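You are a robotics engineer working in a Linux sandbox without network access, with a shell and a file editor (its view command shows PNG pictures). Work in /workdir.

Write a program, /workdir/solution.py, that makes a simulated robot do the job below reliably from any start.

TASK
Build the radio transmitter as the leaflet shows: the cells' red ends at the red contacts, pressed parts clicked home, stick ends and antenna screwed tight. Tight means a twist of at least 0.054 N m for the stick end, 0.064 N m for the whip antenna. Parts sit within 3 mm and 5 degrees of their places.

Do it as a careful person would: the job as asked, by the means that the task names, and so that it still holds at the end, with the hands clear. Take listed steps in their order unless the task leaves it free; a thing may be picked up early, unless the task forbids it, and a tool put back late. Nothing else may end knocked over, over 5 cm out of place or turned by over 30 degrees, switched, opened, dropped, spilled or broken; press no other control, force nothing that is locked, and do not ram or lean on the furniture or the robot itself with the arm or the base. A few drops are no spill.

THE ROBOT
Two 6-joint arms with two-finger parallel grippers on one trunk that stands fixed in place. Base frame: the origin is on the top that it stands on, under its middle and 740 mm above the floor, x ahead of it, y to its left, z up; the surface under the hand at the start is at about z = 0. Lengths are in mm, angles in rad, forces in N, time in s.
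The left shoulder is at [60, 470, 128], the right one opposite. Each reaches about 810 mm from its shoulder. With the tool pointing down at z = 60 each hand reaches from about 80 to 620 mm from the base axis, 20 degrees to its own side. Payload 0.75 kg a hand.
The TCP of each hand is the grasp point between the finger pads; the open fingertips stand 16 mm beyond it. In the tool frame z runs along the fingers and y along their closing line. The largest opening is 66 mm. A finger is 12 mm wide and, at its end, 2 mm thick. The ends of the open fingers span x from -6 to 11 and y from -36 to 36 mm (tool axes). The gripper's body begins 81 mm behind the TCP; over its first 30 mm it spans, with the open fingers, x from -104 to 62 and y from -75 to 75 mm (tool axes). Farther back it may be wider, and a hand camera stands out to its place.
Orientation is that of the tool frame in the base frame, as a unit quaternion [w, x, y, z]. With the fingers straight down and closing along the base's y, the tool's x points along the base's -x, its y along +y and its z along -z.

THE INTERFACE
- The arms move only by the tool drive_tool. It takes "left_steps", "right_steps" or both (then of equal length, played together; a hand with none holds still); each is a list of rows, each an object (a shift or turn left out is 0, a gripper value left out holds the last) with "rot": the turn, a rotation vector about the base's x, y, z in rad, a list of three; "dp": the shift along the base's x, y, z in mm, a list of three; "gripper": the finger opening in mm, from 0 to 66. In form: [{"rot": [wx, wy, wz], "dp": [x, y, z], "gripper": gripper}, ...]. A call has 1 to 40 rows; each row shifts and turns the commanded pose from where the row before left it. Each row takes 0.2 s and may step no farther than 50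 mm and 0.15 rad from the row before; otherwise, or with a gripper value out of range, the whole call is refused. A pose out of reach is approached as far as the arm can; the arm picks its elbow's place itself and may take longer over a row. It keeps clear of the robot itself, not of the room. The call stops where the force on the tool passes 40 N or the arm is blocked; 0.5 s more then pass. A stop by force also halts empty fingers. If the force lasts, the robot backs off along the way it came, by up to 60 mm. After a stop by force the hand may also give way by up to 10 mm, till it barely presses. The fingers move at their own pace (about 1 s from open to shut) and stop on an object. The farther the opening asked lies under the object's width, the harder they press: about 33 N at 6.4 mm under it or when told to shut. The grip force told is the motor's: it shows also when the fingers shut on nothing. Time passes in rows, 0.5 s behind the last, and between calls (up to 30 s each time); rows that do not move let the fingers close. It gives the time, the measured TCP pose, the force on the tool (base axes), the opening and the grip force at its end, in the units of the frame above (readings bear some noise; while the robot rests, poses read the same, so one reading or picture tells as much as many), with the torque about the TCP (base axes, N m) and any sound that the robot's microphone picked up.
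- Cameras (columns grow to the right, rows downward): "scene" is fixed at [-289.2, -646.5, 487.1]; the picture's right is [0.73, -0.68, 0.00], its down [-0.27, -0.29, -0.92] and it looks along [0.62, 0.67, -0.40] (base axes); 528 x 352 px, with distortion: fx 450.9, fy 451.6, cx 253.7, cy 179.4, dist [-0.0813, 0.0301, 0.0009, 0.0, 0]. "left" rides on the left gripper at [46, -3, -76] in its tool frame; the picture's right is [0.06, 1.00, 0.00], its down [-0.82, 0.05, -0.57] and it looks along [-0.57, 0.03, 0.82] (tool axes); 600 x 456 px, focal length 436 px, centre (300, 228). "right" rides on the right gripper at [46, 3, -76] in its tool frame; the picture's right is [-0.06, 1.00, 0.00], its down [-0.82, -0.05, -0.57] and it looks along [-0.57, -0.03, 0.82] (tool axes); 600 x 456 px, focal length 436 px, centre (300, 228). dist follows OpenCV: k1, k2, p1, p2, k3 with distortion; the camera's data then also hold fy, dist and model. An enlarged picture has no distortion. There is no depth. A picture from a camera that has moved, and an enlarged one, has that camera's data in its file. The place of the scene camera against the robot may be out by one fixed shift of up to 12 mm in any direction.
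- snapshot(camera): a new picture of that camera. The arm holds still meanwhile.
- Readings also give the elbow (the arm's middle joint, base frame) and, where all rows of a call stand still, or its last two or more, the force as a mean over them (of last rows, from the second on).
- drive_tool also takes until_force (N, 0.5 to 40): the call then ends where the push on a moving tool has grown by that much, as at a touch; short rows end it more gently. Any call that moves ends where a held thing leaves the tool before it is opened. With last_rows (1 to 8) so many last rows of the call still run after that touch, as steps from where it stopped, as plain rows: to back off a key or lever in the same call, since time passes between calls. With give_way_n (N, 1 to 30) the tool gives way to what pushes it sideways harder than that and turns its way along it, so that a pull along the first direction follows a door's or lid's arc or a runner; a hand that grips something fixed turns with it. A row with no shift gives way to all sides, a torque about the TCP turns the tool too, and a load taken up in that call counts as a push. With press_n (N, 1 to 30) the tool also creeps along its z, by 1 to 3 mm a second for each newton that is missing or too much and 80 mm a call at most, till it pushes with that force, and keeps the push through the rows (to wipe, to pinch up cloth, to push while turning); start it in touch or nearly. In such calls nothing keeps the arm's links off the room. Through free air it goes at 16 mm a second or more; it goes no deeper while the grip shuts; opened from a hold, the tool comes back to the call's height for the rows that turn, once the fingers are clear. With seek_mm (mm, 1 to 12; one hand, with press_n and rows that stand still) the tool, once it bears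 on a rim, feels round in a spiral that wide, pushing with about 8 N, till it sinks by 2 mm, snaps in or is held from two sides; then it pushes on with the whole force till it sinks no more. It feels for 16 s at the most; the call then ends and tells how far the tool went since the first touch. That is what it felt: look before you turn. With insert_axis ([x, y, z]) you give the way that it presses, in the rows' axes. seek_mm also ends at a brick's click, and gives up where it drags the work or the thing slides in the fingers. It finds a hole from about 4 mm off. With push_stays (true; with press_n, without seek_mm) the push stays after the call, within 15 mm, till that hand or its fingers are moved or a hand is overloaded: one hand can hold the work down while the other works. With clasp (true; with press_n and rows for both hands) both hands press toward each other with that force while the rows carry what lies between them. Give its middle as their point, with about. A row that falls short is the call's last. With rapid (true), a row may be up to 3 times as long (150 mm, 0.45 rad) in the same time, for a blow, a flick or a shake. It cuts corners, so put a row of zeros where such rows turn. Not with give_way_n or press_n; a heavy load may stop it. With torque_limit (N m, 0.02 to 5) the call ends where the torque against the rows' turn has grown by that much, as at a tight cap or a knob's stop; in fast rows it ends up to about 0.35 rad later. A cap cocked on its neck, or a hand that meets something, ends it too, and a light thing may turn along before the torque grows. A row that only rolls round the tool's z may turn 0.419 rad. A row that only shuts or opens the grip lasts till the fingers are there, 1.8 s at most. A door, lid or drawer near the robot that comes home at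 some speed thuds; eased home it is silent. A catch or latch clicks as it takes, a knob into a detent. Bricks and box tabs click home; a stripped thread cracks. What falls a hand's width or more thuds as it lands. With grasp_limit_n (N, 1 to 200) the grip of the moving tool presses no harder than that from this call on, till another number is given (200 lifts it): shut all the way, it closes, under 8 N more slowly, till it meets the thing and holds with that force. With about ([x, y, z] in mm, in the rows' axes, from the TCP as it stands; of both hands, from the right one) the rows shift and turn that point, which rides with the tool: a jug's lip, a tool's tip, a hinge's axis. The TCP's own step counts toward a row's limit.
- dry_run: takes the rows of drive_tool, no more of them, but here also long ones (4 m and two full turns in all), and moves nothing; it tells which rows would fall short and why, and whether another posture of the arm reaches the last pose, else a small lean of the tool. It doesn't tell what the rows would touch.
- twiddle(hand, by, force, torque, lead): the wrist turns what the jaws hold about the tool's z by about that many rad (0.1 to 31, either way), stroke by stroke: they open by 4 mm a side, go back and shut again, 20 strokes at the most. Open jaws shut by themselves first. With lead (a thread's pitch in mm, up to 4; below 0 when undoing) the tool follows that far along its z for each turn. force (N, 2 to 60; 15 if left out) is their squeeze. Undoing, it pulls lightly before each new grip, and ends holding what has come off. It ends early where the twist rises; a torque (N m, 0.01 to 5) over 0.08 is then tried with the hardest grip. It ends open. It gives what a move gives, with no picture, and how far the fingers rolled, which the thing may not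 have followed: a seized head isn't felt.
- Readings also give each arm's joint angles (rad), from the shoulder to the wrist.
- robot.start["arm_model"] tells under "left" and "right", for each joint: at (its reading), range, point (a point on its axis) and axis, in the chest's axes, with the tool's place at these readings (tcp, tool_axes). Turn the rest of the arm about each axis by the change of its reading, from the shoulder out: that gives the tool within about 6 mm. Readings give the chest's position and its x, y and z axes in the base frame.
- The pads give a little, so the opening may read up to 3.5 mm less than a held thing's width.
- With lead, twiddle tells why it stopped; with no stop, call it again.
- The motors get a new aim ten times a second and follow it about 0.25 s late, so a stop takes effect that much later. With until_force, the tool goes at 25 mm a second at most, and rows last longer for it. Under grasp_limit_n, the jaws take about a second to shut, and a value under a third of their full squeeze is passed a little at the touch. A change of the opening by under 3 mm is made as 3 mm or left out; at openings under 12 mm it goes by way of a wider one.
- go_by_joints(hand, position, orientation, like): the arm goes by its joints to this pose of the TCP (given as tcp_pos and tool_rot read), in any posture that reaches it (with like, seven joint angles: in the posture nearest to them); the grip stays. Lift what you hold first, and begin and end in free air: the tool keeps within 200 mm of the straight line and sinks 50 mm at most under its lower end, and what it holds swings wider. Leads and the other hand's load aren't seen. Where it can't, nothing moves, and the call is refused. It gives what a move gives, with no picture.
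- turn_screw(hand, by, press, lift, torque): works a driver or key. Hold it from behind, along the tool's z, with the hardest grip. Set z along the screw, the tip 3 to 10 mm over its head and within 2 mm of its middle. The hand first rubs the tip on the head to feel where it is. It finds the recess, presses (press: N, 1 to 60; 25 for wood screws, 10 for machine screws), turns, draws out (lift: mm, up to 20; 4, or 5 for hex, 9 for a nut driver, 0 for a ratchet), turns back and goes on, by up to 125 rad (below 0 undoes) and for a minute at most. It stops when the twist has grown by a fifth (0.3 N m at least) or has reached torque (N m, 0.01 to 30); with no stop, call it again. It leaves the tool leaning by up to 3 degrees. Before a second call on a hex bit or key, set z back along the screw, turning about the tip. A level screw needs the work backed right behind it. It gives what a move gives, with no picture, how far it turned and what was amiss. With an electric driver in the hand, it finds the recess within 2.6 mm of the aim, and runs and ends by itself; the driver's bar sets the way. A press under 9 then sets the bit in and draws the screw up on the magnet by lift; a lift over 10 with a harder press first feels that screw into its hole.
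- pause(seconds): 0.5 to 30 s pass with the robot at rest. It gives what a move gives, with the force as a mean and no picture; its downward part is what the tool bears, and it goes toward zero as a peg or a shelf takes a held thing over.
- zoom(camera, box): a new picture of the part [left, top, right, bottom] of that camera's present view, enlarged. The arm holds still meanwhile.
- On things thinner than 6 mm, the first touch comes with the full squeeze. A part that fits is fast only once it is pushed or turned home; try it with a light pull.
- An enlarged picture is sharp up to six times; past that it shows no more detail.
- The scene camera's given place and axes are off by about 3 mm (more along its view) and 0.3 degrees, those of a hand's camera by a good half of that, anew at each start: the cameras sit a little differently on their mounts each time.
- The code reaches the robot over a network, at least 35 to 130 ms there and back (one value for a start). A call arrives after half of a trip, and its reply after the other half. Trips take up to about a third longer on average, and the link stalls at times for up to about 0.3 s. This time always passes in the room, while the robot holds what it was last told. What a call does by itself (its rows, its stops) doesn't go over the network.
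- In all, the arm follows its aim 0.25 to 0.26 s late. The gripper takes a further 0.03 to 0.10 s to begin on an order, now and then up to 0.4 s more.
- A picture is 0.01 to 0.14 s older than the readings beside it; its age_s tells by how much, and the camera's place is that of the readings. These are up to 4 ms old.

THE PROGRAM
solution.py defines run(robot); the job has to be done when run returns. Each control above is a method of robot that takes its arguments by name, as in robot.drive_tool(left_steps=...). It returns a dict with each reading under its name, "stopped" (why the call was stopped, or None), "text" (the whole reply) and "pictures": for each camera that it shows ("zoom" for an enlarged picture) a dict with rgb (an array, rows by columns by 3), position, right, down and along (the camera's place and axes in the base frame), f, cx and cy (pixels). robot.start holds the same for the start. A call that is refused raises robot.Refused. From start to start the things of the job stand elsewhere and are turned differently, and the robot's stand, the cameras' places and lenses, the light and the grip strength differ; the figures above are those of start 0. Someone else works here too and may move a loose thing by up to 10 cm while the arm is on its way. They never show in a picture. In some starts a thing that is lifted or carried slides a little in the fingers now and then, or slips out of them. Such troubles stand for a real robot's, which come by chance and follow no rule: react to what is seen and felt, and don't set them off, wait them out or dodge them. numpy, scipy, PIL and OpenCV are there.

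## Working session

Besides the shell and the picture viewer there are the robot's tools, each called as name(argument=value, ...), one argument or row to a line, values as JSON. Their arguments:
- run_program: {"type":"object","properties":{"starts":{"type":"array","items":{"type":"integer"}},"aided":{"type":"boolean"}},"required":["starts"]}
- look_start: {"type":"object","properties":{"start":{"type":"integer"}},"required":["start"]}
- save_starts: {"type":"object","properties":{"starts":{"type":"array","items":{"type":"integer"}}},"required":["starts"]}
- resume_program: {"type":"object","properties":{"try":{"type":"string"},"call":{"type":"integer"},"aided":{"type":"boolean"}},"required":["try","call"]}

Start 0 reads:
time: 0.0
left_tcp_pos: [341.9, 85.1, 215.7]
left_tool_rot: [-0.004, 0.003, 1.0, 0.007]
left_contact_force: [0.1, 0.2, 0.7]
left_torque: [-0.02, -0.02, -0.04]
left_width: 66.0
left_finger_force: 0.1
left_joint angles: [0.939, 0.447, 0.0, 0.983, 0.0, 1.73, 0.932]
left_elbow: [168.0, 321.9, 372.9]
right_tcp_pos: [300.9, -184.9, 288.3]
right_tool_rot: [-0.004, -0.002, 1.0, -0.005]
right_contact_force: [-0.4, 0.0, 0.7]
right_torque: [0.02, 0.0, 0.0]
right_width: 66.0
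right_finger_force: 0.0
right_joint angles: [0.869, 0.08, 0.0, 1.269, 0.0, 1.806, 0.864]
right_elbow: [114.0, -405.9, 421.9]
chest position: [0.2, -0.1, 127.9]
chest axes: [[1.0, 0.0, 0.0], [0.0, 1.0, 0.0], [0.0, 0.0, 1.0]]
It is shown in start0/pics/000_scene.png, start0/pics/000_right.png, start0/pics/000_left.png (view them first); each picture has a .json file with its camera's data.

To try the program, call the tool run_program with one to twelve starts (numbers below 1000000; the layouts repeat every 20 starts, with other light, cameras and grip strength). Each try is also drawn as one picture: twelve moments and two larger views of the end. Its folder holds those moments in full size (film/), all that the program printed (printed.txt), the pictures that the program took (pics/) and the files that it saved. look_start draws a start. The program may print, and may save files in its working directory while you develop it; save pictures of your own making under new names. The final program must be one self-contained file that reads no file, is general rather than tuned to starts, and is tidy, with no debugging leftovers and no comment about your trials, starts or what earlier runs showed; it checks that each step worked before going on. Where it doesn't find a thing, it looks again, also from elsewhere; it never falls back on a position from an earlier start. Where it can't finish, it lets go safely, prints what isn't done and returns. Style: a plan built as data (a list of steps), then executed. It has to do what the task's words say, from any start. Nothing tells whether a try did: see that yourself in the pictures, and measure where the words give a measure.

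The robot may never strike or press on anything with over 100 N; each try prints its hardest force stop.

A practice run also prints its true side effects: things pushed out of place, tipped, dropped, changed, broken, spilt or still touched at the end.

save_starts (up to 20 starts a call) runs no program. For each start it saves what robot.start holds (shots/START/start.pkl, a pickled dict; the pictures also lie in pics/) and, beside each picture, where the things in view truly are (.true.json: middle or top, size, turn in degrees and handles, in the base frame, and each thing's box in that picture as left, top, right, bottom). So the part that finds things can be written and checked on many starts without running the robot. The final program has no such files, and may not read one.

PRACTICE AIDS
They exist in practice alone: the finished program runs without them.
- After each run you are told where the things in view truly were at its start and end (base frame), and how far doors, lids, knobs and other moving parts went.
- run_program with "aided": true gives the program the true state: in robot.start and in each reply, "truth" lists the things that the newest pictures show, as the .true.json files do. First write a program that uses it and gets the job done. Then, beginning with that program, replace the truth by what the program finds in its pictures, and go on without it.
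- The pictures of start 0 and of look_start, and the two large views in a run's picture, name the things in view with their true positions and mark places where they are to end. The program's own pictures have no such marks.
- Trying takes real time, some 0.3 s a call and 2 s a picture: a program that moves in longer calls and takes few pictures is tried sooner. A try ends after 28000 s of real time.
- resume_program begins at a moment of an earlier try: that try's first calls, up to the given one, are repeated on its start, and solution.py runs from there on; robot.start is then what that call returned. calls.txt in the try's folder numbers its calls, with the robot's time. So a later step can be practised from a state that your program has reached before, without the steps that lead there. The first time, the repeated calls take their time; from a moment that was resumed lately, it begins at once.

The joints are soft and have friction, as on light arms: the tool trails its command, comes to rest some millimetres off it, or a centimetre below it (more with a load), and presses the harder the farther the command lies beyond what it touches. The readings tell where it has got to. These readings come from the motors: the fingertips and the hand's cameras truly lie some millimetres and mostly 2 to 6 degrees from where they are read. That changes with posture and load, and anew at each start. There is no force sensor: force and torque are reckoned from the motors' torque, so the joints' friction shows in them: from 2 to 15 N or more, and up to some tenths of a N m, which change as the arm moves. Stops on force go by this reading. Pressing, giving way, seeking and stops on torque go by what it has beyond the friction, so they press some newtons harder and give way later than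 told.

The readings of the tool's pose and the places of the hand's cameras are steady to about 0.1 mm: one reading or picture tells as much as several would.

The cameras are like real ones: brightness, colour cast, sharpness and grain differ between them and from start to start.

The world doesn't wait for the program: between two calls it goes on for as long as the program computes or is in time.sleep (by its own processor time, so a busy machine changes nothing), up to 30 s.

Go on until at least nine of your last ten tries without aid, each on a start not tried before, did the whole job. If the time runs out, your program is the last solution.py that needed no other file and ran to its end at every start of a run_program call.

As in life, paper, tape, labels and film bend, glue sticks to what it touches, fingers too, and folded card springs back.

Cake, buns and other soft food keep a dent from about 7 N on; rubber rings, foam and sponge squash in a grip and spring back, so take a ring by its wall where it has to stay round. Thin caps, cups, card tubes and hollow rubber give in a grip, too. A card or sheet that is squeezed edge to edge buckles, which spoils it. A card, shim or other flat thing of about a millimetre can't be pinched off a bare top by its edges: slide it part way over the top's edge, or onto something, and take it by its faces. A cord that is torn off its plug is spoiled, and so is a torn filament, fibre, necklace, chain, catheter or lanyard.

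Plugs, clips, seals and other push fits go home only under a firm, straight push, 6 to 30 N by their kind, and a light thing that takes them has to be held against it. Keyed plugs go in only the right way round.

```bash
cd /workdir; ls -laR . | head -50; cat start0/pics/*.json
```

```text
.:
total 16
drwxr-xr-x  4 agent agent 4096 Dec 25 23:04 .
drwxr-xr-x 22 root  root  4096 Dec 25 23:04 ..
drwxr-xr-x  2 agent agent 4096 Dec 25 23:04 pics
drwxr-xr-x  3 agent agent 4096 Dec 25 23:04 start0

./pics:
total 8
drwxr-xr-x 2 agent agent 4096 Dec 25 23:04 .
drwxr-xr-x 4 agent agent 4096 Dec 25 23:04 ..

./start0:
total 12
drwxr-xr-x 3 agent agent 4096 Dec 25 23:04 .
drwxr-xr-x 4 agent agent 4096 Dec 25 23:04 ..
drwxr-xr-x 2 agent agent 4096 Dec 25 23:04 pics

./start0/pics:
total 1124
drwxr-xr-x 2 agent agent   4096 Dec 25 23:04 .
drwxr-xr-x 3 agent agent   4096 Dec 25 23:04 ..
-rw-r--r-- 1 agent agent    193 Jan  1  1970 000_left.json
-rw-r--r-- 1 agent agent 407052 Jan  1  1970 000_left.png
-rw-r--r-- 1 agent agent    198 Jan  1  1970 000_right.json
-rw-r--r-- 1 agent agent 403216 Jan  1  1970 000_right.png
-rw-r--r-- 1 agent agent    271 Jan  1  1970 000_scene.json
-rw-r--r-- 1 agent agent 314977 Jan  1  1970 000_scene.png
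{"position": [296.0, 81.1, 292.4], "right": [-0.0536, 0.9985, 0.012], "down": [0.8213, 0.0372, 0.5692], "along": [0.5679, 0.0404, -0.8221], "f": 436.0, "cx": 300.0, "cy": 228.0, "age_s": 0.038}{"position": [255.0, -181.7, 365.1], "right": [0.0579, 0.9982, -0.0124], "down": [0.8213, -0.0406, 0.5692], "along": [0.5677, -0.0432, -0.8221], "f": 436.0, "cx": 300.0, "cy": 228.0, "age_s": 0.023}{"position": [-289.2, -646.5, 487.1], "right": [0.7329, -0.6803, 0.0], "down": [-0.2737, -0.2949, -0.9155], "along": [0.6228, 0.671, -0.4023], "f": 450.9, "cx": 253.7, "cy": 179.4, "fy": 451.6, "dist": [-0.0813, 0.0301, 0.0009, 0.0, 0], "model": "radial", "age_s": 0.017}
```

View /workdir/start0/pics/000_scene.png

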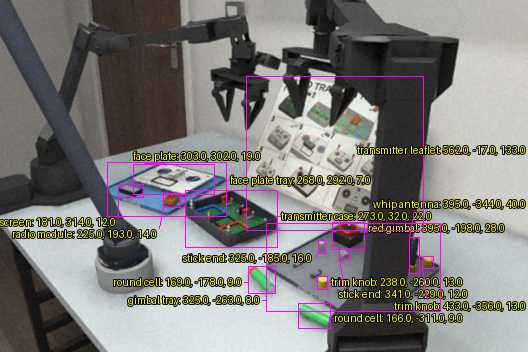

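View /workdir/start0/pics/000_right.png

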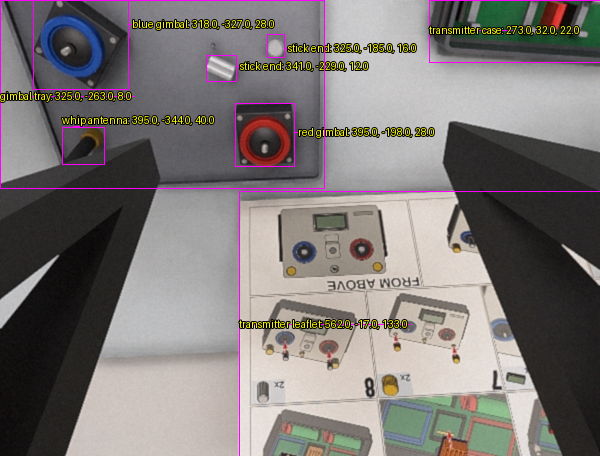

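View /workdir/start0/pics/000_left.png

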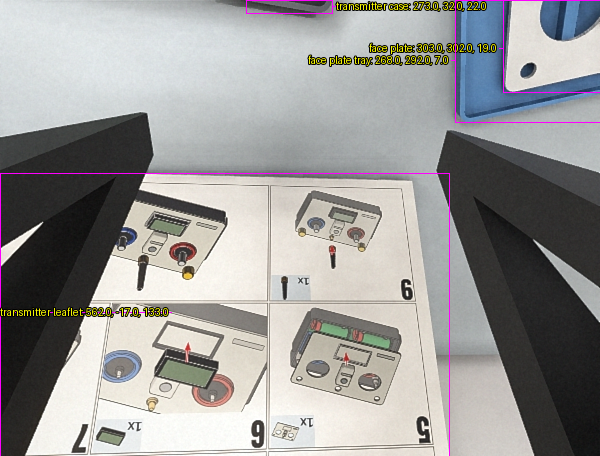

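save_starts(
  starts=[0,1,2,3,4,5,6,7,8,9,10,11,12,13,14,15,16,17,18,19],
)

```text
shots/0: start.pkl, pics/000_scene.true.json, pics/000_right.true.json, pics/000_left.true.json
shots/1: start.pkl, pics/000_scene.true.json, pics/000_right.true.json, pics/000_left.true.json
shots/2: start.pkl, pics/000_scene.true.json, pics/000_right.true.json, pics/000_left.true.json
shots/3: start.pkl, pics/000_scene.true.json, pics/000_right.true.json, pics/000_left.true.json
shots/4: start.pkl, pics/000_scene.true.json, pics/000_right.true.json, pics/000_left.true.json
shots/5: start.pkl, pics/000_scene.true.json, pics/000_right.true.json, pics/000_left.true.json
shots/6: start.pkl, pics/000_scene.true.json, pics/000_right.true.json, pics/000_left.true.json
shots/7: start.pkl, pics/000_scene.true.json, pics/000_right.true.json, pics/000_left.true.json
shots/8: start.pkl, pics/000_scene.true.json, pics/000_right.true.json, pics/000_left.true.json
shots/9: start.pkl, pics/000_scene.true.json, pics/000_right.true.json, pics/000_left.true.json
shots/10: start.pkl, pics/000_scene.true.json, pics/000_right.true.json, pics/000_left.true.json
shots/11: start.pkl, pics/000_scene.true.json, pics/000_right.true.json, pics/000_left.true.json
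shots/12: start.pkl, pics/000_scene.true.json, pics/000_right.true.json, pics/000_left.true.json
shots/13: start.pkl, pics/000_scene.true.json, pics/000_right.true.json, pics/000_left.true.json
shots/14: start.pkl, pics/000_scene.true.json, pics/000_right.true.json, pics/000_left.true.json
shots/15: start.pkl, pics/000_scene.true.json, pics/000_right.true.json, pics/000_left.true.json
shots/16: start.pkl, pics/000_scene.true.json, pics/000_right.true.json, pics/000_left.true.json
shots/17: start.pkl, pics/000_scene.true.json, pics/000_right.true.json, pics/000_left.true.json
shots/18: start.pkl, pics/000_scene.true.json, pics/000_right.true.json, pics/000_left.true.json
shots/19: start.pkl, pics/000_scene.true.json, pics/000_right.true.json, pics/000_left.true.json
```

look_start(
  start=1,
)

```text
time: 0.0
left_tcp_pos: [350.0, 44.0, 215.0]
left_tool_rot: [-0.004, 0.003, 1.0, 0.007]
left_contact_force: [0.1, 0.3, -0.3]
left_torque: [-0.03, 0.0, -0.02]
left_width: 66.0
left_finger_force: 0.0
left_joint angles: [0.974, 0.66, 0.0, 0.618, 0.0, 1.88, 0.967]
left_elbow: [189.9, 279.1, 328.1]
right_tcp_pos: [395.7, -333.1, 217.0]
right_tool_rot: [-0.007, -0.001, 1.0, -0.004]
right_contact_force: [-0.1, 1.0, 0.1]
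right_torque: [0.0, -0.04, -0.01]
right_width: 66.0
right_finger_force: 0.1
right_joint angles: [0.387, 0.021, 0.0, 1.583, 0.0, 1.553, 0.384]
right_elbow: [121.0, -444.9, 427.1]
chest position: [-0.1, -0.0, 128.0]
chest axes: [[1.0, 0.0, 0.0], [0.0, 1.0, 0.0], [0.0, 0.0, 1.0]]
pictures: runs/002_start1/pics/000_scene.png, runs/002_start1/pics/000_right.png, runs/002_start1/pics/000_left.png
```

```bash
cd /workdir; ls shots/0 shots/0/pics; cat shots/0/pics/000_scene.true.json; echo; python3 -c "
import pickle
d=pickle.load(open('shots/0/start.pkl','rb'))
for k,v in d.items():
    if k=='pictures':
        for c,p in v.items(): print(c,{a:(b if a!='rgb' else b.shape) for a,b in p.items()})
    else: print(k,v)
"; nproc; free -g; python3 --version; python3 -c "import cv2,scipy,numpy;print(cv2.__version__,scipy.__version__,numpy.__version__)"; pip list 2>/dev/null
```

```text
shots/0:
pics
start.pkl

shots/0/pics:
000_left.json
000_left.png
000_left.true.json
000_right.json
000_right.png
000_right.true.json
000_scene.json
000_scene.png
000_scene.true.json
{"time_s": 0.0, "things": [{"name": "transmitter case", "centre": [273.0, 32.0, 22.0], "size": [188.0, 132.0, 43.0], "yaw": 84.0, "tilt": 0, "foot_top_z": [0.0, 43.0], "box": [185, 190, 277, 247]}, {"name": "red gimbal", "centre": [395.0, -198.0, 28.0], "size": [46.0, 46.0, 44.0], "yaw": -90.0, "tilt": 0, "foot_top_z": [6.0, 50.0], "box": [332, 222, 364, 249]}, {"name": "blue gimbal", "centre": [318.0, -327.0, 28.0], "size": [46.0, 46.0, 44.0], "yaw": 140.0, "tilt": 0, "foot_top_z": [6.0, 50.0]}, {"name": "face plate", "centre": [303.0, 302.0, 19.0], "size": [176.0, 132.0, 20.0], "yaw": -74.0, "tilt": 0, "foot_top_z": [10.0, 29.0], "box": [133, 164, 214, 194]}, {"name": "screen", "centre": [181.0, 314.0, 12.0], "size": [58.0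, 30.0, 12.0], "yaw": -74.0, "tilt": 0, "foot_top_z": [6.0, 18.0], "box": [118, 184, 143, 197]}, {"name": "radio module", "centre": [225.0, 193.0, 14.0], "size": [28.0, 36.0, 18.0], "yaw": 120.0, "tilt": 0, "foot_top_z": [6.0, 23.0], "box": [163, 193, 180, 207]}, {"name": "stick end", "centre": [325.0, -185.0, 16.0], "size": [12.0, 12.0, 20.0], "yaw": -90.0, "tilt": 0, "foot_top_z": [6.0, 26.0], "box": [318, 240, 325, 253]}, {"name": "trim knob", "centre": [238.0, -260.0, 13.0], "size": [17.0, 17.0, 15.0], "yaw": 175.0, "tilt": 0, "foot_top_z": [6.0, 21.0], "box": [317, 276, 327, 289]}, {"name": "round cell", "centre": [169.0, -178.0, 9.0], "size": [65.0, 18.0, 18.0], "yaw": 76.0, "tilt": 159, "foot_top_z": [-3.0, 21.0], "box": [248, 266, 275, 293]}, {"name": "stick end", "centre": [341.0, -229.0, 12.0], "size": [12.0, 12.0, 20.0], "yaw": -171.0, "tilt": 90, "foot_top_z": [6.0, 18.0], "box": [339, 249, 349, 259]}, {"name": "trim knob", "centre": [433.0, -356.0, 13.0], "size": [17.0, 17.0, 15.0], "yaw": -27.0, "tilt": 0, "foot_top_z": [6.0, 21.0], "box": [422, 256, 433, 268]}, {"name": "round cell", "centre": [166.0, -311.0, 9.0], "size": [65.0, 18.0, 18.0], "yaw": -83.0, "tilt": 0, "foot_top_z": [0.0, 18.0], "box": [298, 303, 330, 328]}, {"name": "whip antenna", "centre": [395.0, -344.0, 40.0], "size": [15.0, 15.0, 69.0], "yaw": -90.0, "tilt": 0, "foot_top_z": [6.0, 75.0], "box": [409, 237, 419, 273]}, {"name": "transmitter leaflet", "centre": [562.0, -17.0, 133.0], "size": [420.0, 193.0, 265.0], "yaw": -90.0, "tilt": 0, "foot_top_z": [0.0, 265.0], "box": [246, 76, 423, 230]}, {"name": "gimbal tray", "centre": [325.0, -263.0, 8.0], "size": [230.0, 240.0, 16.0], "yaw": -90.0, "tilt": 0, "foot_top_z": [0.0, 16.0], "box": [266, 223, 440, 311]}, {"name": "face plate tray", "centre":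 [268.0, 292.0, 7.0], "size": [230.0, 240.0, 14.0], "yaw": -74.0, "tilt": 0, "foot_top_z": [0.0, 14.0], "box": [107, 162, 226, 216]}]}
stopped None
text time: 0.0
left_tcp_pos: [341.9, 85.1, 215.7]
left_tool_rot: [-0.004, 0.003, 1.0, 0.007]
left_contact_force: [0.1, 0.2, 0.7]
left_torque: [-0.02, -0.02, -0.04]
left_width: 66.0
left_finger_force: 0.1
left_joint angles: [0.939, 0.447, 0.0, 0.983, 0.0, 1.73, 0.932]
left_elbow: [168.0, 321.9, 372.9]
right_tcp_pos: [300.9, -184.9, 288.3]
right_tool_rot: [-0.004, -0.002, 1.0, -0.005]
right_contact_force: [-0.4, 0.0, 0.7]
right_torque: [0.02, 0.0, 0.0]
right_width: 66.0
right_finger_force: 0.0
right_joint angles: [0.869, 0.08, 0.0, 1.269, 0.0, 1.806, 0.864]
right_elbow: [114.0, -405.9, 421.9]
chest position: [0.2, -0.1, 127.9]
chest axes: [[1.0, 0.0, 0.0], [0.0, 1.0, 0.0], [0.0, 0.0, 1.0]]
time 0.0
left_tcp_pos [341.9, 85.1, 215.7]
left_tool_rot [-0.004, 0.003, 1.0, 0.007]
left_contact_force [0.1, 0.2, 0.7]
left_torque [-0.02, -0.02, -0.04]
left_width 66.0
left_finger_force 0.1
left_joint angles [0.939, 0.447, 0.0, 0.983, 0.0, 1.73, 0.932]
left_elbow [168.0, 321.9, 372.9]
right_tcp_pos [300.9, -184.9, 288.3]
right_tool_rot [-0.004, -0.002, 1.0, -0.005]
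right_contact_force [-0.4, 0.0, 0.7]
right_torque [0.02, 0.0, 0.0]
right_width 66.0
right_finger_force 0.0
right_joint angles [0.869, 0.08, 0.0, 1.269, 0.0, 1.806, 0.864]
right_elbow [114.0, -405.9, 421.9]
chest position [0.2, -0.1, 127.9]
chest axes [[1.0, 0.0, 0.0], [0.0, 1.0, 0.0], [0.0, 0.0, 1.0]]
scene {'position': array([-289.2, -646.5,  487.1]), 'right': array([ 0.7329, -0.6803,  0.    ]), 'down': array([-0.2737, -0.2949, -0.9155]), 'along': array([ 0.6228,  0.671 , -0.4023]), 'f': 450.9, 'cx': 253.7, 'cy': 179.4, 'fy': 451.6, 'dist': array([-0.0813,  0.0301,  0.0009,  0.    ,  0.    ]), 'model': 'radial', 'age_s': 0.017, 'rgb': (352, 528, 3)}
right {'position': array([ 255. , -181.7,  365.1]), 'right': array([ 0.0579,  0.9982, -0.0124]), 'down': array([ 0.8213, -0.0406,  0.5692]), 'along': array([ 0.5677, -0.0432, -0.8221]), 'f': 436.0, 'cx': 300.0, 'cy': 228.0, 'age_s': 0.023, 'rgb': (456, 600, 3)}
left {'position': array([296. ,  81.1, 292.4]), 'right': array([-0.0536,  0.9985,  0.012 ]), 'down': array([0.8213, 0.0372, 0.5692]), 'along': array([ 0.5679,  0.0404, -0.8221]), 'f': 436.0, 'cx': 300.0, 'cy': 228.0, 'age_s': 0.038, 'rgb': (456, 600, 3)}
arm_model {'left': {'at': [0.93846, 0.44698, 0.0, 0.98175, 0.00017, 1.72927, 0.93288], 'range': [[-3.05433, 3.05433], [-1.81514, 1.22173], [0.0, 0.0], [0.03491, 3.10669], [-3.05433, 3.05433], [-1.8326, 2.19911], [-3.05433, 3.05433]], 'point': [[60.0, 470.0, -48.0], [60.0, 470.0, 0.0], [60.0, 470.0, 0.0], [168.4, 322.1, 244.8], [285.4, 162.4, 273.1], [343.9, 82.5, 287.3], [342.9, 83.9, 182.6]], 'axis': [[0.0, 0.0, -1.0], [0.8066, 0.591, 0.0], [0.0, 0.0, 0.0], [0.8066, 0.591, 0.0], [-0.5851, 0.7985, -0.1416], [0.8067, 0.591, -0.0002], [0.0099, -0.0132, 0.9999]], 'slides': [False, False, False, False, False, False, False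], 'tcp': [342.0, 85.2, 87.6], 'tool_axes': [[-0.9999, 0.0048, 0.0091], [0.0049, 0.9999, 0.0131], [-0.0091, 0.0132, -0.9999]]}, 'right': {'at': [0.86882, 0.08046, 0.0, 1.26885, 0.00052, 1.80659, 0.86464], 'range': [[-3.05433, 3.05433], [-1.81514, 1.22173], [0.0, 0.0], [0.03491, 3.10669], [-3.05433, 3.05433], [-1.8326, 2.19911], [-3.05433, 3.05433]], 'point': [[60.0, -470.0, -48.0], [60.0, -470.0, 0.0], [60.0, -470.0, 0.0], [113.9, -406.3, 294.3], [239.9, -257.3, 338.2], [302.9, -182.8, 360.2], [301.9, -183.9, 255.4]], 'axis': [[0.0, 0.0, 1.0], [-0.7635, 0.6458, 0.0], [0.0, 0.0, 0.0], [-0.7635, 0.6458, 0.0], [0.63, 0.7449, 0.2196], [-0.7636, 0.6457, 0.0005], [-0.0097, -0.0108, -0.9999]], 'slides': [False, False, False, False, False, False, False], 'tcp': [301.1, -184.9, 160.4], 'tool_axes': [[-1.0, -0.0033, 0.009], [-0.0034, 0.9999, -0.0107], [-0.0089, -0.0108, -0.9999]]}}
2
               total        used        free      shared  buff/cache   available
Mem:               3           0           3           0           0           3
Swap:              0           0           0
Python 3.13.15
4.12.0 1.16.1 2.3.5
```

View /workdir/runs/002_start1/pics/000_scene.png

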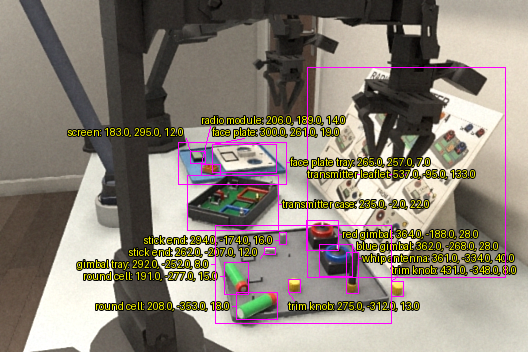

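```bash
cd /workdir; cat > tab.py <<'E'
import json,glob,pickle,sys
import numpy as np
for s in range(20):
    T={}
    for c in ['scene','left','right']:
        for t in json.load(open(f'shots/{s}/pics/000_{c}.true.json'))['things']:
            T[(t['name'],tuple(t['centre']))]=t
    d=pickle.load(open(f'shots/{s}/start.pkl','rb'))
    print('---',s,d['left_tcp_pos'],d['right_tcp_pos'],d['pictures']['scene']['position'])
    for k in sorted(T):
        t=T[k]
        print('  ',t['name'].ljust(20),t['centre'],t['size'],t['yaw'],t['tilt'],t['foot_top_z'],{a:b for a,b in t.items() if a not in('name','centre','size','yaw','tilt','foot_top_z','box')} or '')
E
python3 tab.py | head -190
```

```text
--- 0 [341.9, 85.1, 215.7] [300.9, -184.9, 288.3] [-289.2 -646.5  487.1]
   blue gimbal          [318.0, -327.0, 28.0] [46.0, 46.0, 44.0] 140.0 0 [6.0, 50.0] 
   face plate           [303.0, 302.0, 19.0] [176.0, 132.0, 20.0] -74.0 0 [10.0, 29.0] 
   face plate tray      [268.0, 292.0, 7.0] [230.0, 240.0, 14.0] -74.0 0 [0.0, 14.0] 
   gimbal tray          [325.0, -263.0, 8.0] [230.0, 240.0, 16.0] -90.0 0 [0.0, 16.0] 
   radio module         [225.0, 193.0, 14.0] [28.0, 36.0, 18.0] 120.0 0 [6.0, 23.0] 
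   red gimbal           [395.0, -198.0, 28.0] [46.0, 46.0, 44.0] -90.0 0 [6.0, 50.0] 
   round cell           [166.0, -311.0, 9.0] [65.0, 18.0, 18.0] -83.0 0 [0.0, 18.0] 
   round cell           [169.0, -178.0, 9.0] [65.0, 18.0, 18.0] 76.0 159 [-3.0, 21.0] 
   screen               [181.0, 314.0, 12.0] [58.0, 30.0, 12.0] -74.0 0 [6.0, 18.0] 
   stick end            [325.0, -185.0, 16.0] [12.0, 12.0, 20.0] -90.0 0 [6.0, 26.0] 
   stick end            [341.0, -229.0, 12.0] [12.0, 12.0, 20.0] -171.0 90 [6.0, 18.0] 
   transmitter case     [273.0, 32.0, 22.0] [188.0, 132.0, 43.0] 84.0 0 [0.0, 43.0] 
   transmitter leaflet  [562.0, -17.0, 133.0] [420.0, 193.0, 265.0] -90.0 0 [0.0, 265.0] 
   trim knob            [238.0, -260.0, 13.0] [17.0, 17.0, 15.0] 175.0 0 [6.0, 21.0] 
   trim knob            [433.0, -356.0, 13.0] [17.0, 17.0, 15.0] -27.0 0 [6.0, 21.0] 
   whip antenna         [395.0, -344.0, 40.0] [15.0, 15.0, 69.0] -90.0 0 [6.0, 75.0] 
--- 1 [350.0, 44.0, 215.0] [395.7, -333.1, 217.0] [ 100.3 -854.9  436.3]
   blue gimbal          [362.0, -268.0, 28.0] [46.0, 46.0, 44.0] -91.0 0 [6.0, 50.0] 
   face plate           [300.0, 261.0, 19.0] [176.0, 132.0, 20.0] -85.0 0 [10.0, 29.0] 
   face plate tray      [265.0, 257.0, 7.0] [230.0, 240.0, 14.0] -85.0 0 [0.0, 14.0] 
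   gimbal tray          [292.0, -252.0, 8.0] [230.0, 240.0, 16.0] -91.0 0 [0.0, 16.0] 
   radio module         [206.0, 189.0, 14.0] [28.0, 36.0, 18.0] -130.0 0 [6.0, 23.0] 
   red gimbal           [364.0, -188.0, 28.0] [46.0, 46.0, 44.0] -91.0 0 [6.0, 50.0] 
   round cell           [191.0, -277.0, 15.0] [65.0, 18.0, 18.0] -80.0 0 [6.0, 24.0] 
   round cell           [208.0, -353.0, 18.0] [65.0, 18.0, 18.0] 31.0 6 [5.0, 31.0] 
   screen               [183.0, 295.0, 12.0] [58.0, 30.0, 12.0] -85.0 0 [6.0, 18.0] 
   stick end            [262.0, -207.0, 12.0] [12.0, 12.0, 20.0] 73.0 90 [6.0, 18.0] 
   stick end            [294.0, -174.0, 16.0] [12.0, 12.0, 20.0] -91.0 0 [6.0, 26.0] 
   transmitter case     [235.0, -2.0, 22.0] [188.0, 132.0, 43.0] -127.0 0 [0.0, 43.0] 
   transmitter leaflet  [537.0, -95.0, 133.0] [420.0, 193.0, 265.0] -88.0 0 [0.0, 265.0] 
   trim knob            [275.0, -312.0, 13.0] [17.0, 17.0, 15.0] -26.0 0 [6.0, 21.0] 
   trim knob            [431.0, -348.0, 8.0] [17.0, 17.0, 15.0] 24.0 0 [0.0, 15.0] 
   whip antenna         [361.0, -334.0, 40.0] [15.0, 15.0, 69.0] -91.0 0 [6.0, 75.0] 
--- 2 [286.1, 37.6, 262.0] [330.4, -255.2, 263.9] [  11.8 -925.   357.9]
   blue gimbal          [357.0, -280.0, 28.0] [46.0, 46.0, 44.0] -78.0 0 [6.0, 50.0] 
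   face plate           [304.0, 304.0, 18.0] [176.0, 132.0, 20.0] 36.0 2 [5.0, 32.0] 
   face plate tray      [274.0, 212.0, 7.0] [230.0, 240.0, 14.0] -76.0 0 [0.0, 14.0] 
   gimbal tray          [286.0, -280.0, 8.0] [230.0, 240.0, 16.0] -78.0 0 [0.0, 16.0] 
   radio module         [223.0, 120.0, 14.0] [28.0, 36.0, 18.0] 164.0 0 [6.0, 23.0] 
   red gimbal           [341.0, -201.0, 28.0] [46.0, 46.0, 44.0] -78.0 0 [6.0, 50.0] 
   round cell           [183.0, -214.0, 15.0] [65.0, 18.0, 18.0] -132.0 15 [3.0, 26.0] 
   round cell           [202.0, -356.0, 14.0] [65.0, 18.0, 18.0] -68.0 79 [4.0, 25.0] 
   screen               [183.0, 196.0, 12.0] [58.0, 30.0, 12.0] 124.0 0 [6.0, 18.0] 
   stick end            [245.0, -192.0, 11.0] [12.0, 12.0, 20.0] -6.0 90 [3.0, 19.0] 
   stick end            [328.0, -166.0, 11.0] [12.0, 12.0, 20.0] -85.0 90 [3.0, 19.0] 
   transmitter case     [202.0, -57.0, 22.0] [188.0, 132.0, 43.0] -34.0 0 [0.0, 43.0] 
   transmitter leaflet  [557.0, -11.0, 133.0] [420.0, 193.0, 265.0] -91.0 0 [0.0, 265.0] 
   trim knob            [256.0, -338.0, 13.0] [17.0, 17.0, 15.0] 59.0 0 [6.0, 21.0] 
   trim knob            [430.0, -425.0, 8.0] [17.0, 17.0, 15.0] 95.0 0 [0.0, 15.0] 
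   whip antenna         [371.0, -344.0, 40.0] [15.0, 15.0, 69.0] -78.0 0 [6.0, 75.0] 
--- 3 [349.4, 42.0, 213.3] [418.0, -358.6, 250.9] [ 65.  804.9 444.9]
   blue gimbal          [289.0, -328.0, 28.0] [46.0, 46.0, 44.0] -78.0 0 [6.0, 50.0] 
   face plate           [322.0, 282.0, 19.0] [176.0, 132.0, 20.0] -104.0 0 [10.0, 29.0] 
   face plate tray      [287.0, 291.0, 7.0] [230.0, 240.0, 14.0] -104.0 0 [0.0, 14.0] 
   gimbal tray          [302.0, -252.0, 8.0] [230.0, 240.0, 16.0] -90.0 0 [0.0, 16.0] 
   radio module         [195.0, 293.0, 14.0] [28.0, 36.0, 18.0] -38.0 0 [6.0, 23.0] 
   red gimbal           [372.0, -186.0, 28.0] [46.0, 46.0, 44.0] -90.0 0 [6.0, 50.0] 
   screen               [223.0, 354.0, 12.0] [58.0, 30.0, 12.0] -104.0 0 [6.0, 18.0] 
   stick end            [268.0, -179.0, 12.0] [12.0, 12.0, 20.0] 109.0 90 [6.0, 18.0] 
   stick end            [302.0, -222.0, 16.0] [12.0, 12.0, 20.0] -90.0 0 [6.0, 26.0] 
   transmitter case     [340.0, 18.0, 22.0] [188.0, 132.0, 43.0] -111.0 0 [0.0, 43.0] 
   transmitter leaflet  [561.0, 34.0, 133.0] [420.0, 193.0, 265.0] -94.0 0 [0.0, 265.0] 
   trim knob            [165.0, -366.0, 8.0] [17.0, 17.0, 15.0] -44.0 0 [0.0, 15.0] 
   trim knob            [299.0, -120.0, 8.0] [17.0, 17.0, 15.0] -11.0 0 [0.0, 15.0] 
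   whip antenna         [372.0, -332.0, 40.0] [15.0, 15.0, 69.0] -90.0 0 [6.0, 75.0] 
--- 4 [331.7, 117.5, 214.8] [315.0, -160.3, 259.9] [-304.2 -539.7  507.5]
   blue gimbal          [402.0, -213.0, 28.0] [46.0, 46.0, 44.0] -93.0 0 [6.0, 50.0] 
   face plate           [398.0, 345.0, 19.0] [176.0, 132.0, 20.0] -86.0 0 [10.0, 29.0] 
   face plate tray      [362.0, 343.0, 7.0] [230.0, 240.0, 14.0] -86.0 0 [0.0, 14.0] 
   gimbal tray          [333.0, -196.0, 8.0] [230.0, 240.0, 16.0] -93.0 0 [0.0, 16.0] 
   radio module         [289.0, 288.0, 14.0] [28.0, 36.0, 18.0] -86.0 0 [6.0, 23.0] 
   red gimbal           [377.0, -127.0, 28.0] [46.0, 46.0, 44.0] 87.0 0 [6.0, 50.0] 
   round cell           [144.0, -122.0, 9.0] [65.0, 18.0, 18.0] -113.0 126 [-4.0, 22.0] 
   round cell           [222.0, -362.0, 9.0] [65.0, 18.0, 18.0] -180.0 58 [-3.0, 22.0] 
   screen               [274.0, 374.0, 12.0] [58.0, 30.0, 12.0] -119.0 0 [6.0, 18.0] 
   stick end            [298.0, -106.0, 11.0] [12.0, 12.0, 20.0] -2.0 90 [3.0, 19.0] 
   stick end            [359.0, -200.0, 11.0] [12.0, 12.0, 20.0] 85.0 90 [3.0, 19.0] 
   transmitter case     [346.0, 99.0, 22.0] [188.0, 132.0, 43.0] -88.0 0 [0.0, 43.0] 
   transmitter leaflet  [620.0, 109.0, 133.0] [420.0, 193.0, 265.0] -90.0 0 [0.0, 265.0] 
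   trim knob            [285.0, -161.0, 13.0] [17.0, 17.0, 15.0] -40.0 0 [6.0, 21.0] 
   trim knob            [423.0, -153.0, 13.0] [17.0, 17.0, 15.0] 73.0 0 [6.0, 21.0] 
   whip antenna         [399.0, -279.0, 40.0] [15.0, 15.0, 69.0] -93.0 0 [6.0, 75.0] 
--- 5 [348.7, 50.6, 214.8] [294.4, -195.1, 260.1] [-291.5 -581.6  468.6]
   blue gimbal          [313.0, -167.0, 28.0] [46.0, 46.0, 44.0] 108.0 0 [6.0, 50.0] 
   face plate           [354.0, 318.0, 19.0] [176.0, 132.0, 20.0] 95.0 2 [6.0, 33.0] 
   face plate tray      [280.0, 256.0, 7.0] [230.0, 240.0, 14.0] -84.0 0 [0.0, 14.0] 
   gimbal tray          [319.0, -244.0, 8.0] [230.0, 240.0, 16.0] 0.0 0 [0.0, 16.0] 
   radio module         [268.0, 182.0, 14.0] [28.0, 36.0, 18.0] 3.0 0 [6.0, 23.0] 
   red gimbal           [240.0, -171.0, 28.0] [46.0, 46.0, 44.0] 101.0 0 [6.0, 50.0] 
   round cell           [170.0, -281.0, 9.0] [65.0, 18.0, 18.0] -164.0 0 [0.0, 18.0] 
   round cell           [170.0, -202.0, 9.0] [65.0, 18.0, 18.0] -180.0 11 [-2.0, 20.0] 
   screen               [191.0, 285.0, 12.0] [58.0, 30.0, 12.0] -118.0 0 [6.0, 18.0] 
   stick end            [252.0, -268.0, 12.0] [12.0, 12.0, 20.0] 120.0 90 [6.0, 18.0] 
   stick end            [300.0, -285.0, 12.0] [12.0, 12.0, 20.0] -114.0 90 [6.0, 18.0] 
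   transmitter case     [286.0, 13.0, 22.0] [188.0, 132.0, 43.0] 88.0 0 [0.0, 43.0] 
   transmitter leaflet  [562.0, 17.0, 133.0] [420.0, 193.0, 265.0] -87.0 0 [0.0, 265.0] 
   trim knob            [168.0, -336.0, 8.0] [17.0, 17.0, 15.0] 150.0 0 [0.0, 15.0] 
   trim knob            [383.0, -209.0, 13.0] [17.0, 17.0, 15.0] 41.0 0 [6.0, 21.0] 
   whip antenna         [399.0, -174.0, 40.0] [15.0, 15.0, 69.0] 0.0 0 [6.0, 75.0] 
--- 6 [346.7, 59.9, 213.7] [345.7, -233.7, 250.2] [ -14.4  190.1 1037.8]
   blue gimbal          [315.0, -329.0, 28.0] [46.0, 46.0, 44.0] -89.0 0 [6.0, 50.0] 
   face plate           [357.0, 364.0, 20.0] [176.0, 132.0, 20.0] -96.0 3 [5.0, 35.0] 
   face plate tray      [318.0, 277.0, 7.0] [230.0, 240.0, 14.0] -90.0 0 [0.0, 14.0] 
   gimbal tray          [294.0, -241.0, 8.0] [230.0, 240.0, 16.0] -88.0 0 [0.0, 16.0] 
   radio module         [282.0, 197.0, 14.0] [28.0, 36.0, 18.0] -23.0 0 [6.0, 23.0] 
   red gimbal           [362.0, -174.0, 28.0] [46.0, 46.0, 44.0] -88.0 0 [6.0, 50.0] 
   round cell           [191.0, -191.0, 18.0] [65.0, 18.0, 18.0] -169.0 14 [4.0, 33.0] 
   round cell           [238.0, -332.0, 14.0] [65.0, 18.0, 18.0] 30.0 10 [4.0, 25.0] 
   stick end            [319.0, -163.0, 11.0] [12.0, 12.0, 20.0] -95.0 90 [3.0, 19.0] 
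   stick end            [335.0, -254.0, 11.0] [12.0, 12.0, 20.0] 151.0 90 [3.0, 19.0] 
   transmitter case     [342.0, 9.0, 22.0] [188.0, 132.0, 43.0] -104.0 0 [0.0, 43.0] 
   transmitter leaflet  [566.0, 62.0, 133.0] [420.0, 193.0, 265.0] -88.0 0 [0.0, 265.0] 
   trim knob            [162.0, -359.0, 8.0] [17.0, 17.0, 15.0] -98.0 0 [0.0, 15.0] 
   trim knob            [394.0, -372.0, 8.0] [17.0, 17.0, 15.0] -38.0 0 [0.0, 15.0] 
   whip antenna         [366.0, -319.0, 40.0] [15.0, 15.0, 69.0] -89.0 0 [6.0, 75.0] 
--- 7 [332.7, 115.8, 215.8] [345.4, -234.5, 256.9] [ 38.2 842.9 416.9]
   blue gimbal          [411.0, -242.0, 28.0] [46.0, 46.0, 44.0] -178.0 0 [6.0, 50.0] 
   face plate           [309.0, 299.0, 19.0] [176.0, 132.0, 20.0] -76.0 0 [10.0, 29.0] 
   face plate tray      [274.0, 290.0, 7.0] [230.0, 240.0, 14.0] -76.0 0 [0.0, 14.0] 
   gimbal tray          [320.0, -245.0, 8.0] [230.0, 240.0, 16.0] -90.0 0 [0.0, 16.0] 
   radio module         [211.0, 224.0, 14.0] [28.0, 36.0, 18.0] -76.0 0 [6.0, 23.0] 
   red gimbal           [392.0, -164.0, 28.0] [46.0, 46.0, 44.0] 91.0 0 [6.0, 50.0] 
   screen               [187.0, 316.0, 12.0] [58.0, 30.0, 12.0] -76.0 0 [6.0, 18.0] 
   stick end            [290.0, -112.0, 6.0] [12.0, 12.0, 20.0] 102.0 90 [-2.0, 14.0] 
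   stick end            [348.0, -161.0, 11.0] [12.0, 12.0, 20.0] 3.0 90 [3.0, 19.0] 
   transmitter case     [298.0, 8.0, 22.0] [188.0, 132.0, 43.0] 177.0 0 [0.0, 43.0] 
   transmitter leaflet  [561.0, 2.0, 133.0] [420.0, 193.0, 265.0] -91.0 0 [0.0, 265.0] 
   trim knob            [384.0, -373.0, 8.0] [17.0, 17.0, 15.0] -125.0 0 [0.0, 15.0] 
   trim knob            [418.0, -290.0, 13.0] [17.0, 17.0, 15.0] 84.0 0 [6.0, 21.0] 
   whip antenna         [390.0, -325.0, 40.0] [15.0, 15.0, 69.0] -90.0 0 [6.0, 75.0] 
--- 8 [333.8, 114.1, 240.9] [348.5, -229.0, 215.9] [-270.6 -590.   485. ]
   blue gimbal          [377.0, -250.0, 28.0] [46.0, 46.0, 44.0] -139.0 0 [6.0, 50.0] 
   face plate           [352.0, 331.0, 20.0] [176.0, 132.0, 20.0] 161.0 1 [8.0, 32.0] 
   face plate tray      [285.0, 278.0, 7.0] [230.0, 240.0, 14.0] -98.0 0 [0.0, 14.0] 
   gimbal tray          [300.0, -245.0, 8.0] [230.0, 240.0, 16.0] -90.0 0 [0.0, 16.0] 
   radio module         [217.0, 202.0, 14.0] [28.0, 36.0, 18.0] 55.0 0 [6.0, 23.0] 
   red gimbal           [370.0, -179.0, 28.0] [46.0, 46.0, 44.0] -90.0 0 [6.0, 50.0] 
   round cell           [108.0, -267.0, 9.0] [65.0, 18.0, 18.0] 90.0 86 [0.0, 19.0] 
   round cell           [227.0, -193.0, 19.0] [65.0, 18.0, 18.0] -90.0 8 [8.0, 29.0] 
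   screen               [198.0, 319.0, 12.0] [58.0, 30.0, 12.0] -115.0 0 [6.0, 18.0] 
   stick end            [228.0, -118.0, 6.0] [12.0, 12.0, 20.0] 97.0 90 [-2.0, 14.0] 
   stick end            [258.0, -231.0, 12.0] [12.0, 12.0, 20.0] -120.0 90 [6.0, 18.0] 
   transmitter case     [265.0, 18.0, 22.0] [188.0, 132.0, 43.0] -73.0 0 [0.0, 43.0] 
   transmitter leaflet  [549.0, -79.0, 133.0] [420.0, 193.0, 265.0] -90.0 0 [0.0, 265.0] 
   trim knob            [203.0, -157.0, 13.0] [17.0, 17.0, 15.0] 13.0 0 [6.0, 21.0] 
   trim knob            [270.0, -187.0, 13.0] [17.0, 17.0, 15.0] 10.0 0 [6.0, 21.0] 
   whip antenna         [370.0, -325.0, 40.0] [15.0, 15.0, 69.0] -90.0 0 [6.0, 75.0] 
--- 9 [351.3, 26.7, 214.1] [347.0, -231.5, 216.8] [  44.7 -794.   423.1]
   blue gimbal          [388.0, -245.0, 28.0] [46.0, 46.0, 44.0] -78.0 0 [6.0, 50.0] 
   face plate           [310.0, 242.0, 19.0] [176.0, 132.0, 20.0] -110.0 0 [10.0, 29.0] 
   face plate tray      [270.0, 236.0, 7.0] [230.0, 240.0, 14.0] -107.0 0 [0.0, 14.0] 
   gimbal tray          [317.0, -246.0, 8.0] [230.0, 240.0, 16.0] -78.0 0 [0.0, 16.0] 
   radio module         [184.0, 240.0, 14.0] [28.0, 36.0, 18.0] -1.0 0 [6.0, 23.0] 
   red gimbal           [371.0, -166.0, 28.0] [46.0, 46.0, 44.0] -78.0 0 [6.0, 50.0] 
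   round cell           [171.0, -213.0, 9.0] [65.0, 18.0, 18.0] -70.0 11 [-2.0, 20.0] 
   round cell           [174.0, -346.0, 9.0] [65.0, 18.0, 18.0] 120.0 0 [0.0, 18.0] 
   screen               [208.0, 302.0, 12.0] [58.0, 30.0, 12.0] -107.0 0 [6.0, 18.0] 
   stick end            [307.0, -118.0, 6.0] [12.0, 12.0, 20.0] -79.0 90 [-2.0, 14.0] 
   stick end            [324.0, -235.0, 12.0] [12.0, 12.0, 20.0] -132.0 90 [6.0, 18.0] 
   transmitter case     [307.0, -17.0, 22.0] [188.0, 132.0, 43.0] -5.0 0 [0.0, 43.0] 
   transmitter leaflet  [575.0, 9.0, 133.0] [420.0, 193.0, 265.0] -89.0 0 [0.0, 265.0] 
   trim knob            [228.0, -209.0, 13.0] [17.0, 17.0, 15.0] 95.0 0 [6.0, 21.0] 
   trim knob            [315.0, -185.0, 13.0] [17.0, 17.0, 15.0] 142.0 0 [6.0, 21.0] 
   whip antenna         [402.0, -309.0, 40.0] [15.0, 15.0, 69.0] -78.0 0 [6.0, 75.0] 
--- 10 [284.0, 49.8, 261.3] [338.3, -244.7, 260.7] [-355.5  583.6  449.3]
   blue gimbal          [320.0, -259.0, 28.0] [46.0, 46.0, 44.0] -90.0 0 [6.0, 50.0] 
   face plate           [285.0, 254.0, 19.0] [176.0, 132.0, 20.0] -96.0 0 [10.0, 29.0] 
   face plate tray      [249.0, 258.0, 7.0] [230.0, 240.0, 14.0] -96.0 0 [0.0, 14.0] 
   gimbal tray          [250.0, -245.0, 8.0] [230.0, 240.0, 16.0] -90.0 0 [0.0, 16.0] 
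   radio module         [173.0, 182.0, 14.0] [28.0, 36.0, 18.0] -60.0 0 [6.0, 23.0] 
   red gimbal           [333.0, -194.0, 28.0] [46.0, 46.0, 44.0] 165.0 0 [6.0, 50.0] 
   round cell           [155.0, -263.0, 14.0] [65.0, 18.0, 18.0] -93.0 101 [4.0, 25.0] 
   round cell           [219.0, -115.0, 9.0] [65.0, 18.0, 18.0] -1.0 34 [-4.0, 22.0] 
   screen               [176.0, 311.0, 12.0] [58.0, 30.0, 12.0] -96.0 0 [6.0, 18.0] 
   stick end            [250.0, -215.0, 16.0] [12.0, 12.0, 20.0] -90.0 0 [6.0, 26.0] 
   stick end            [250.0, -167.0, 16.0] [12.0, 12.0, 20.0] -90.0 0 [6.0, 26.0] 
   transmitter case     [246.0, 11.0, 22.0] [188.0, 132.0, 43.0] -85.0 0 [0.0, 43.0] 
   transmitter leaflet  [502.0, 4.0, 133.0] [420.0, 193.0, 265.0] -89.0 0 [0.0, 265.0] 
   trim knob            [313.0, -373.0, 8.0] [17.0, 17.0, 15.0] 116.0 0 [0.0, 15.0] 
   trim knob            [350.0, -316.0, 13.0] [17.0, 17.0, 15.0] -5.0 0 [6.0, 21.0] 
   whip antenna         [320.0, -325.0, 40.0] [15.0, 15.0, 69.0] -90.0 0 [6.0, 75.0] 
--- 11 [328.0, 127.6, 215.4] [314.3, -159.7, 216.3] [-190.3 -957.3  616.3]
   blue gimbal          [409.0, -234.0, 28.0] [46.0, 46.0, 44.0] -91.0 0 [6.0, 50.0] 
   face plate           [387.0, 331.0, 19.0] [176.0, 132.0, 20.0] -100.0 0 [10.0, 29.0] 
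   face plate tray      [352.0, 337.0, 7.0] [230.0, 240.0, 14.0] -100.0 0 [0.0, 14.0] 
   gimbal tray          [340.0, -218.0, 8.0] [230.0, 240.0, 16.0] -91.0 0 [0.0, 16.0] 
   radio module         [276.0, 278.0, 14.0] [28.0, 36.0, 18.0] -89.0 0 [6.0, 23.0] 
   red gimbal           [411.0, -154.0, 28.0] [46.0, 46.0, 44.0] -91.0 0 [6.0, 50.0] 
   round cell           [299.0, -212.0, 15.0] [65.0, 18.0, 18.0] 159.0 162 [3.0, 26.0] Traceback (most recent call last):
  File "/workdir/tab.py", line 12, in <module>
    print('  ',t['name'].ljust(20),t['centre'],t['size'],t['yaw'],t['tilt'],t['foot_top_z'],{a:b for a,b in t.items() if a not in('name','centre','size','yaw','tilt','foot_top_z','box')} or '')
    ~~~~~^^^^^^^^^^^^^^^^^^^^^^^^^^^^^^^^^^^^^^^^^^^^^^^^^^^^^^^^^^^^^^^^^^^^^^^^^^^^^^^^^^^^^^^^^^^^^^^^^^^^^^^^^^^^^^^^^^^^^^^^^^^^^^^^^^^^^^^^^^^^^^^^^^^^^^^^^^^^^^^^^^^^^^^^^^^^^^^^^^^^^^^^
BrokenPipeError: [Errno 32] Broken pipe
```

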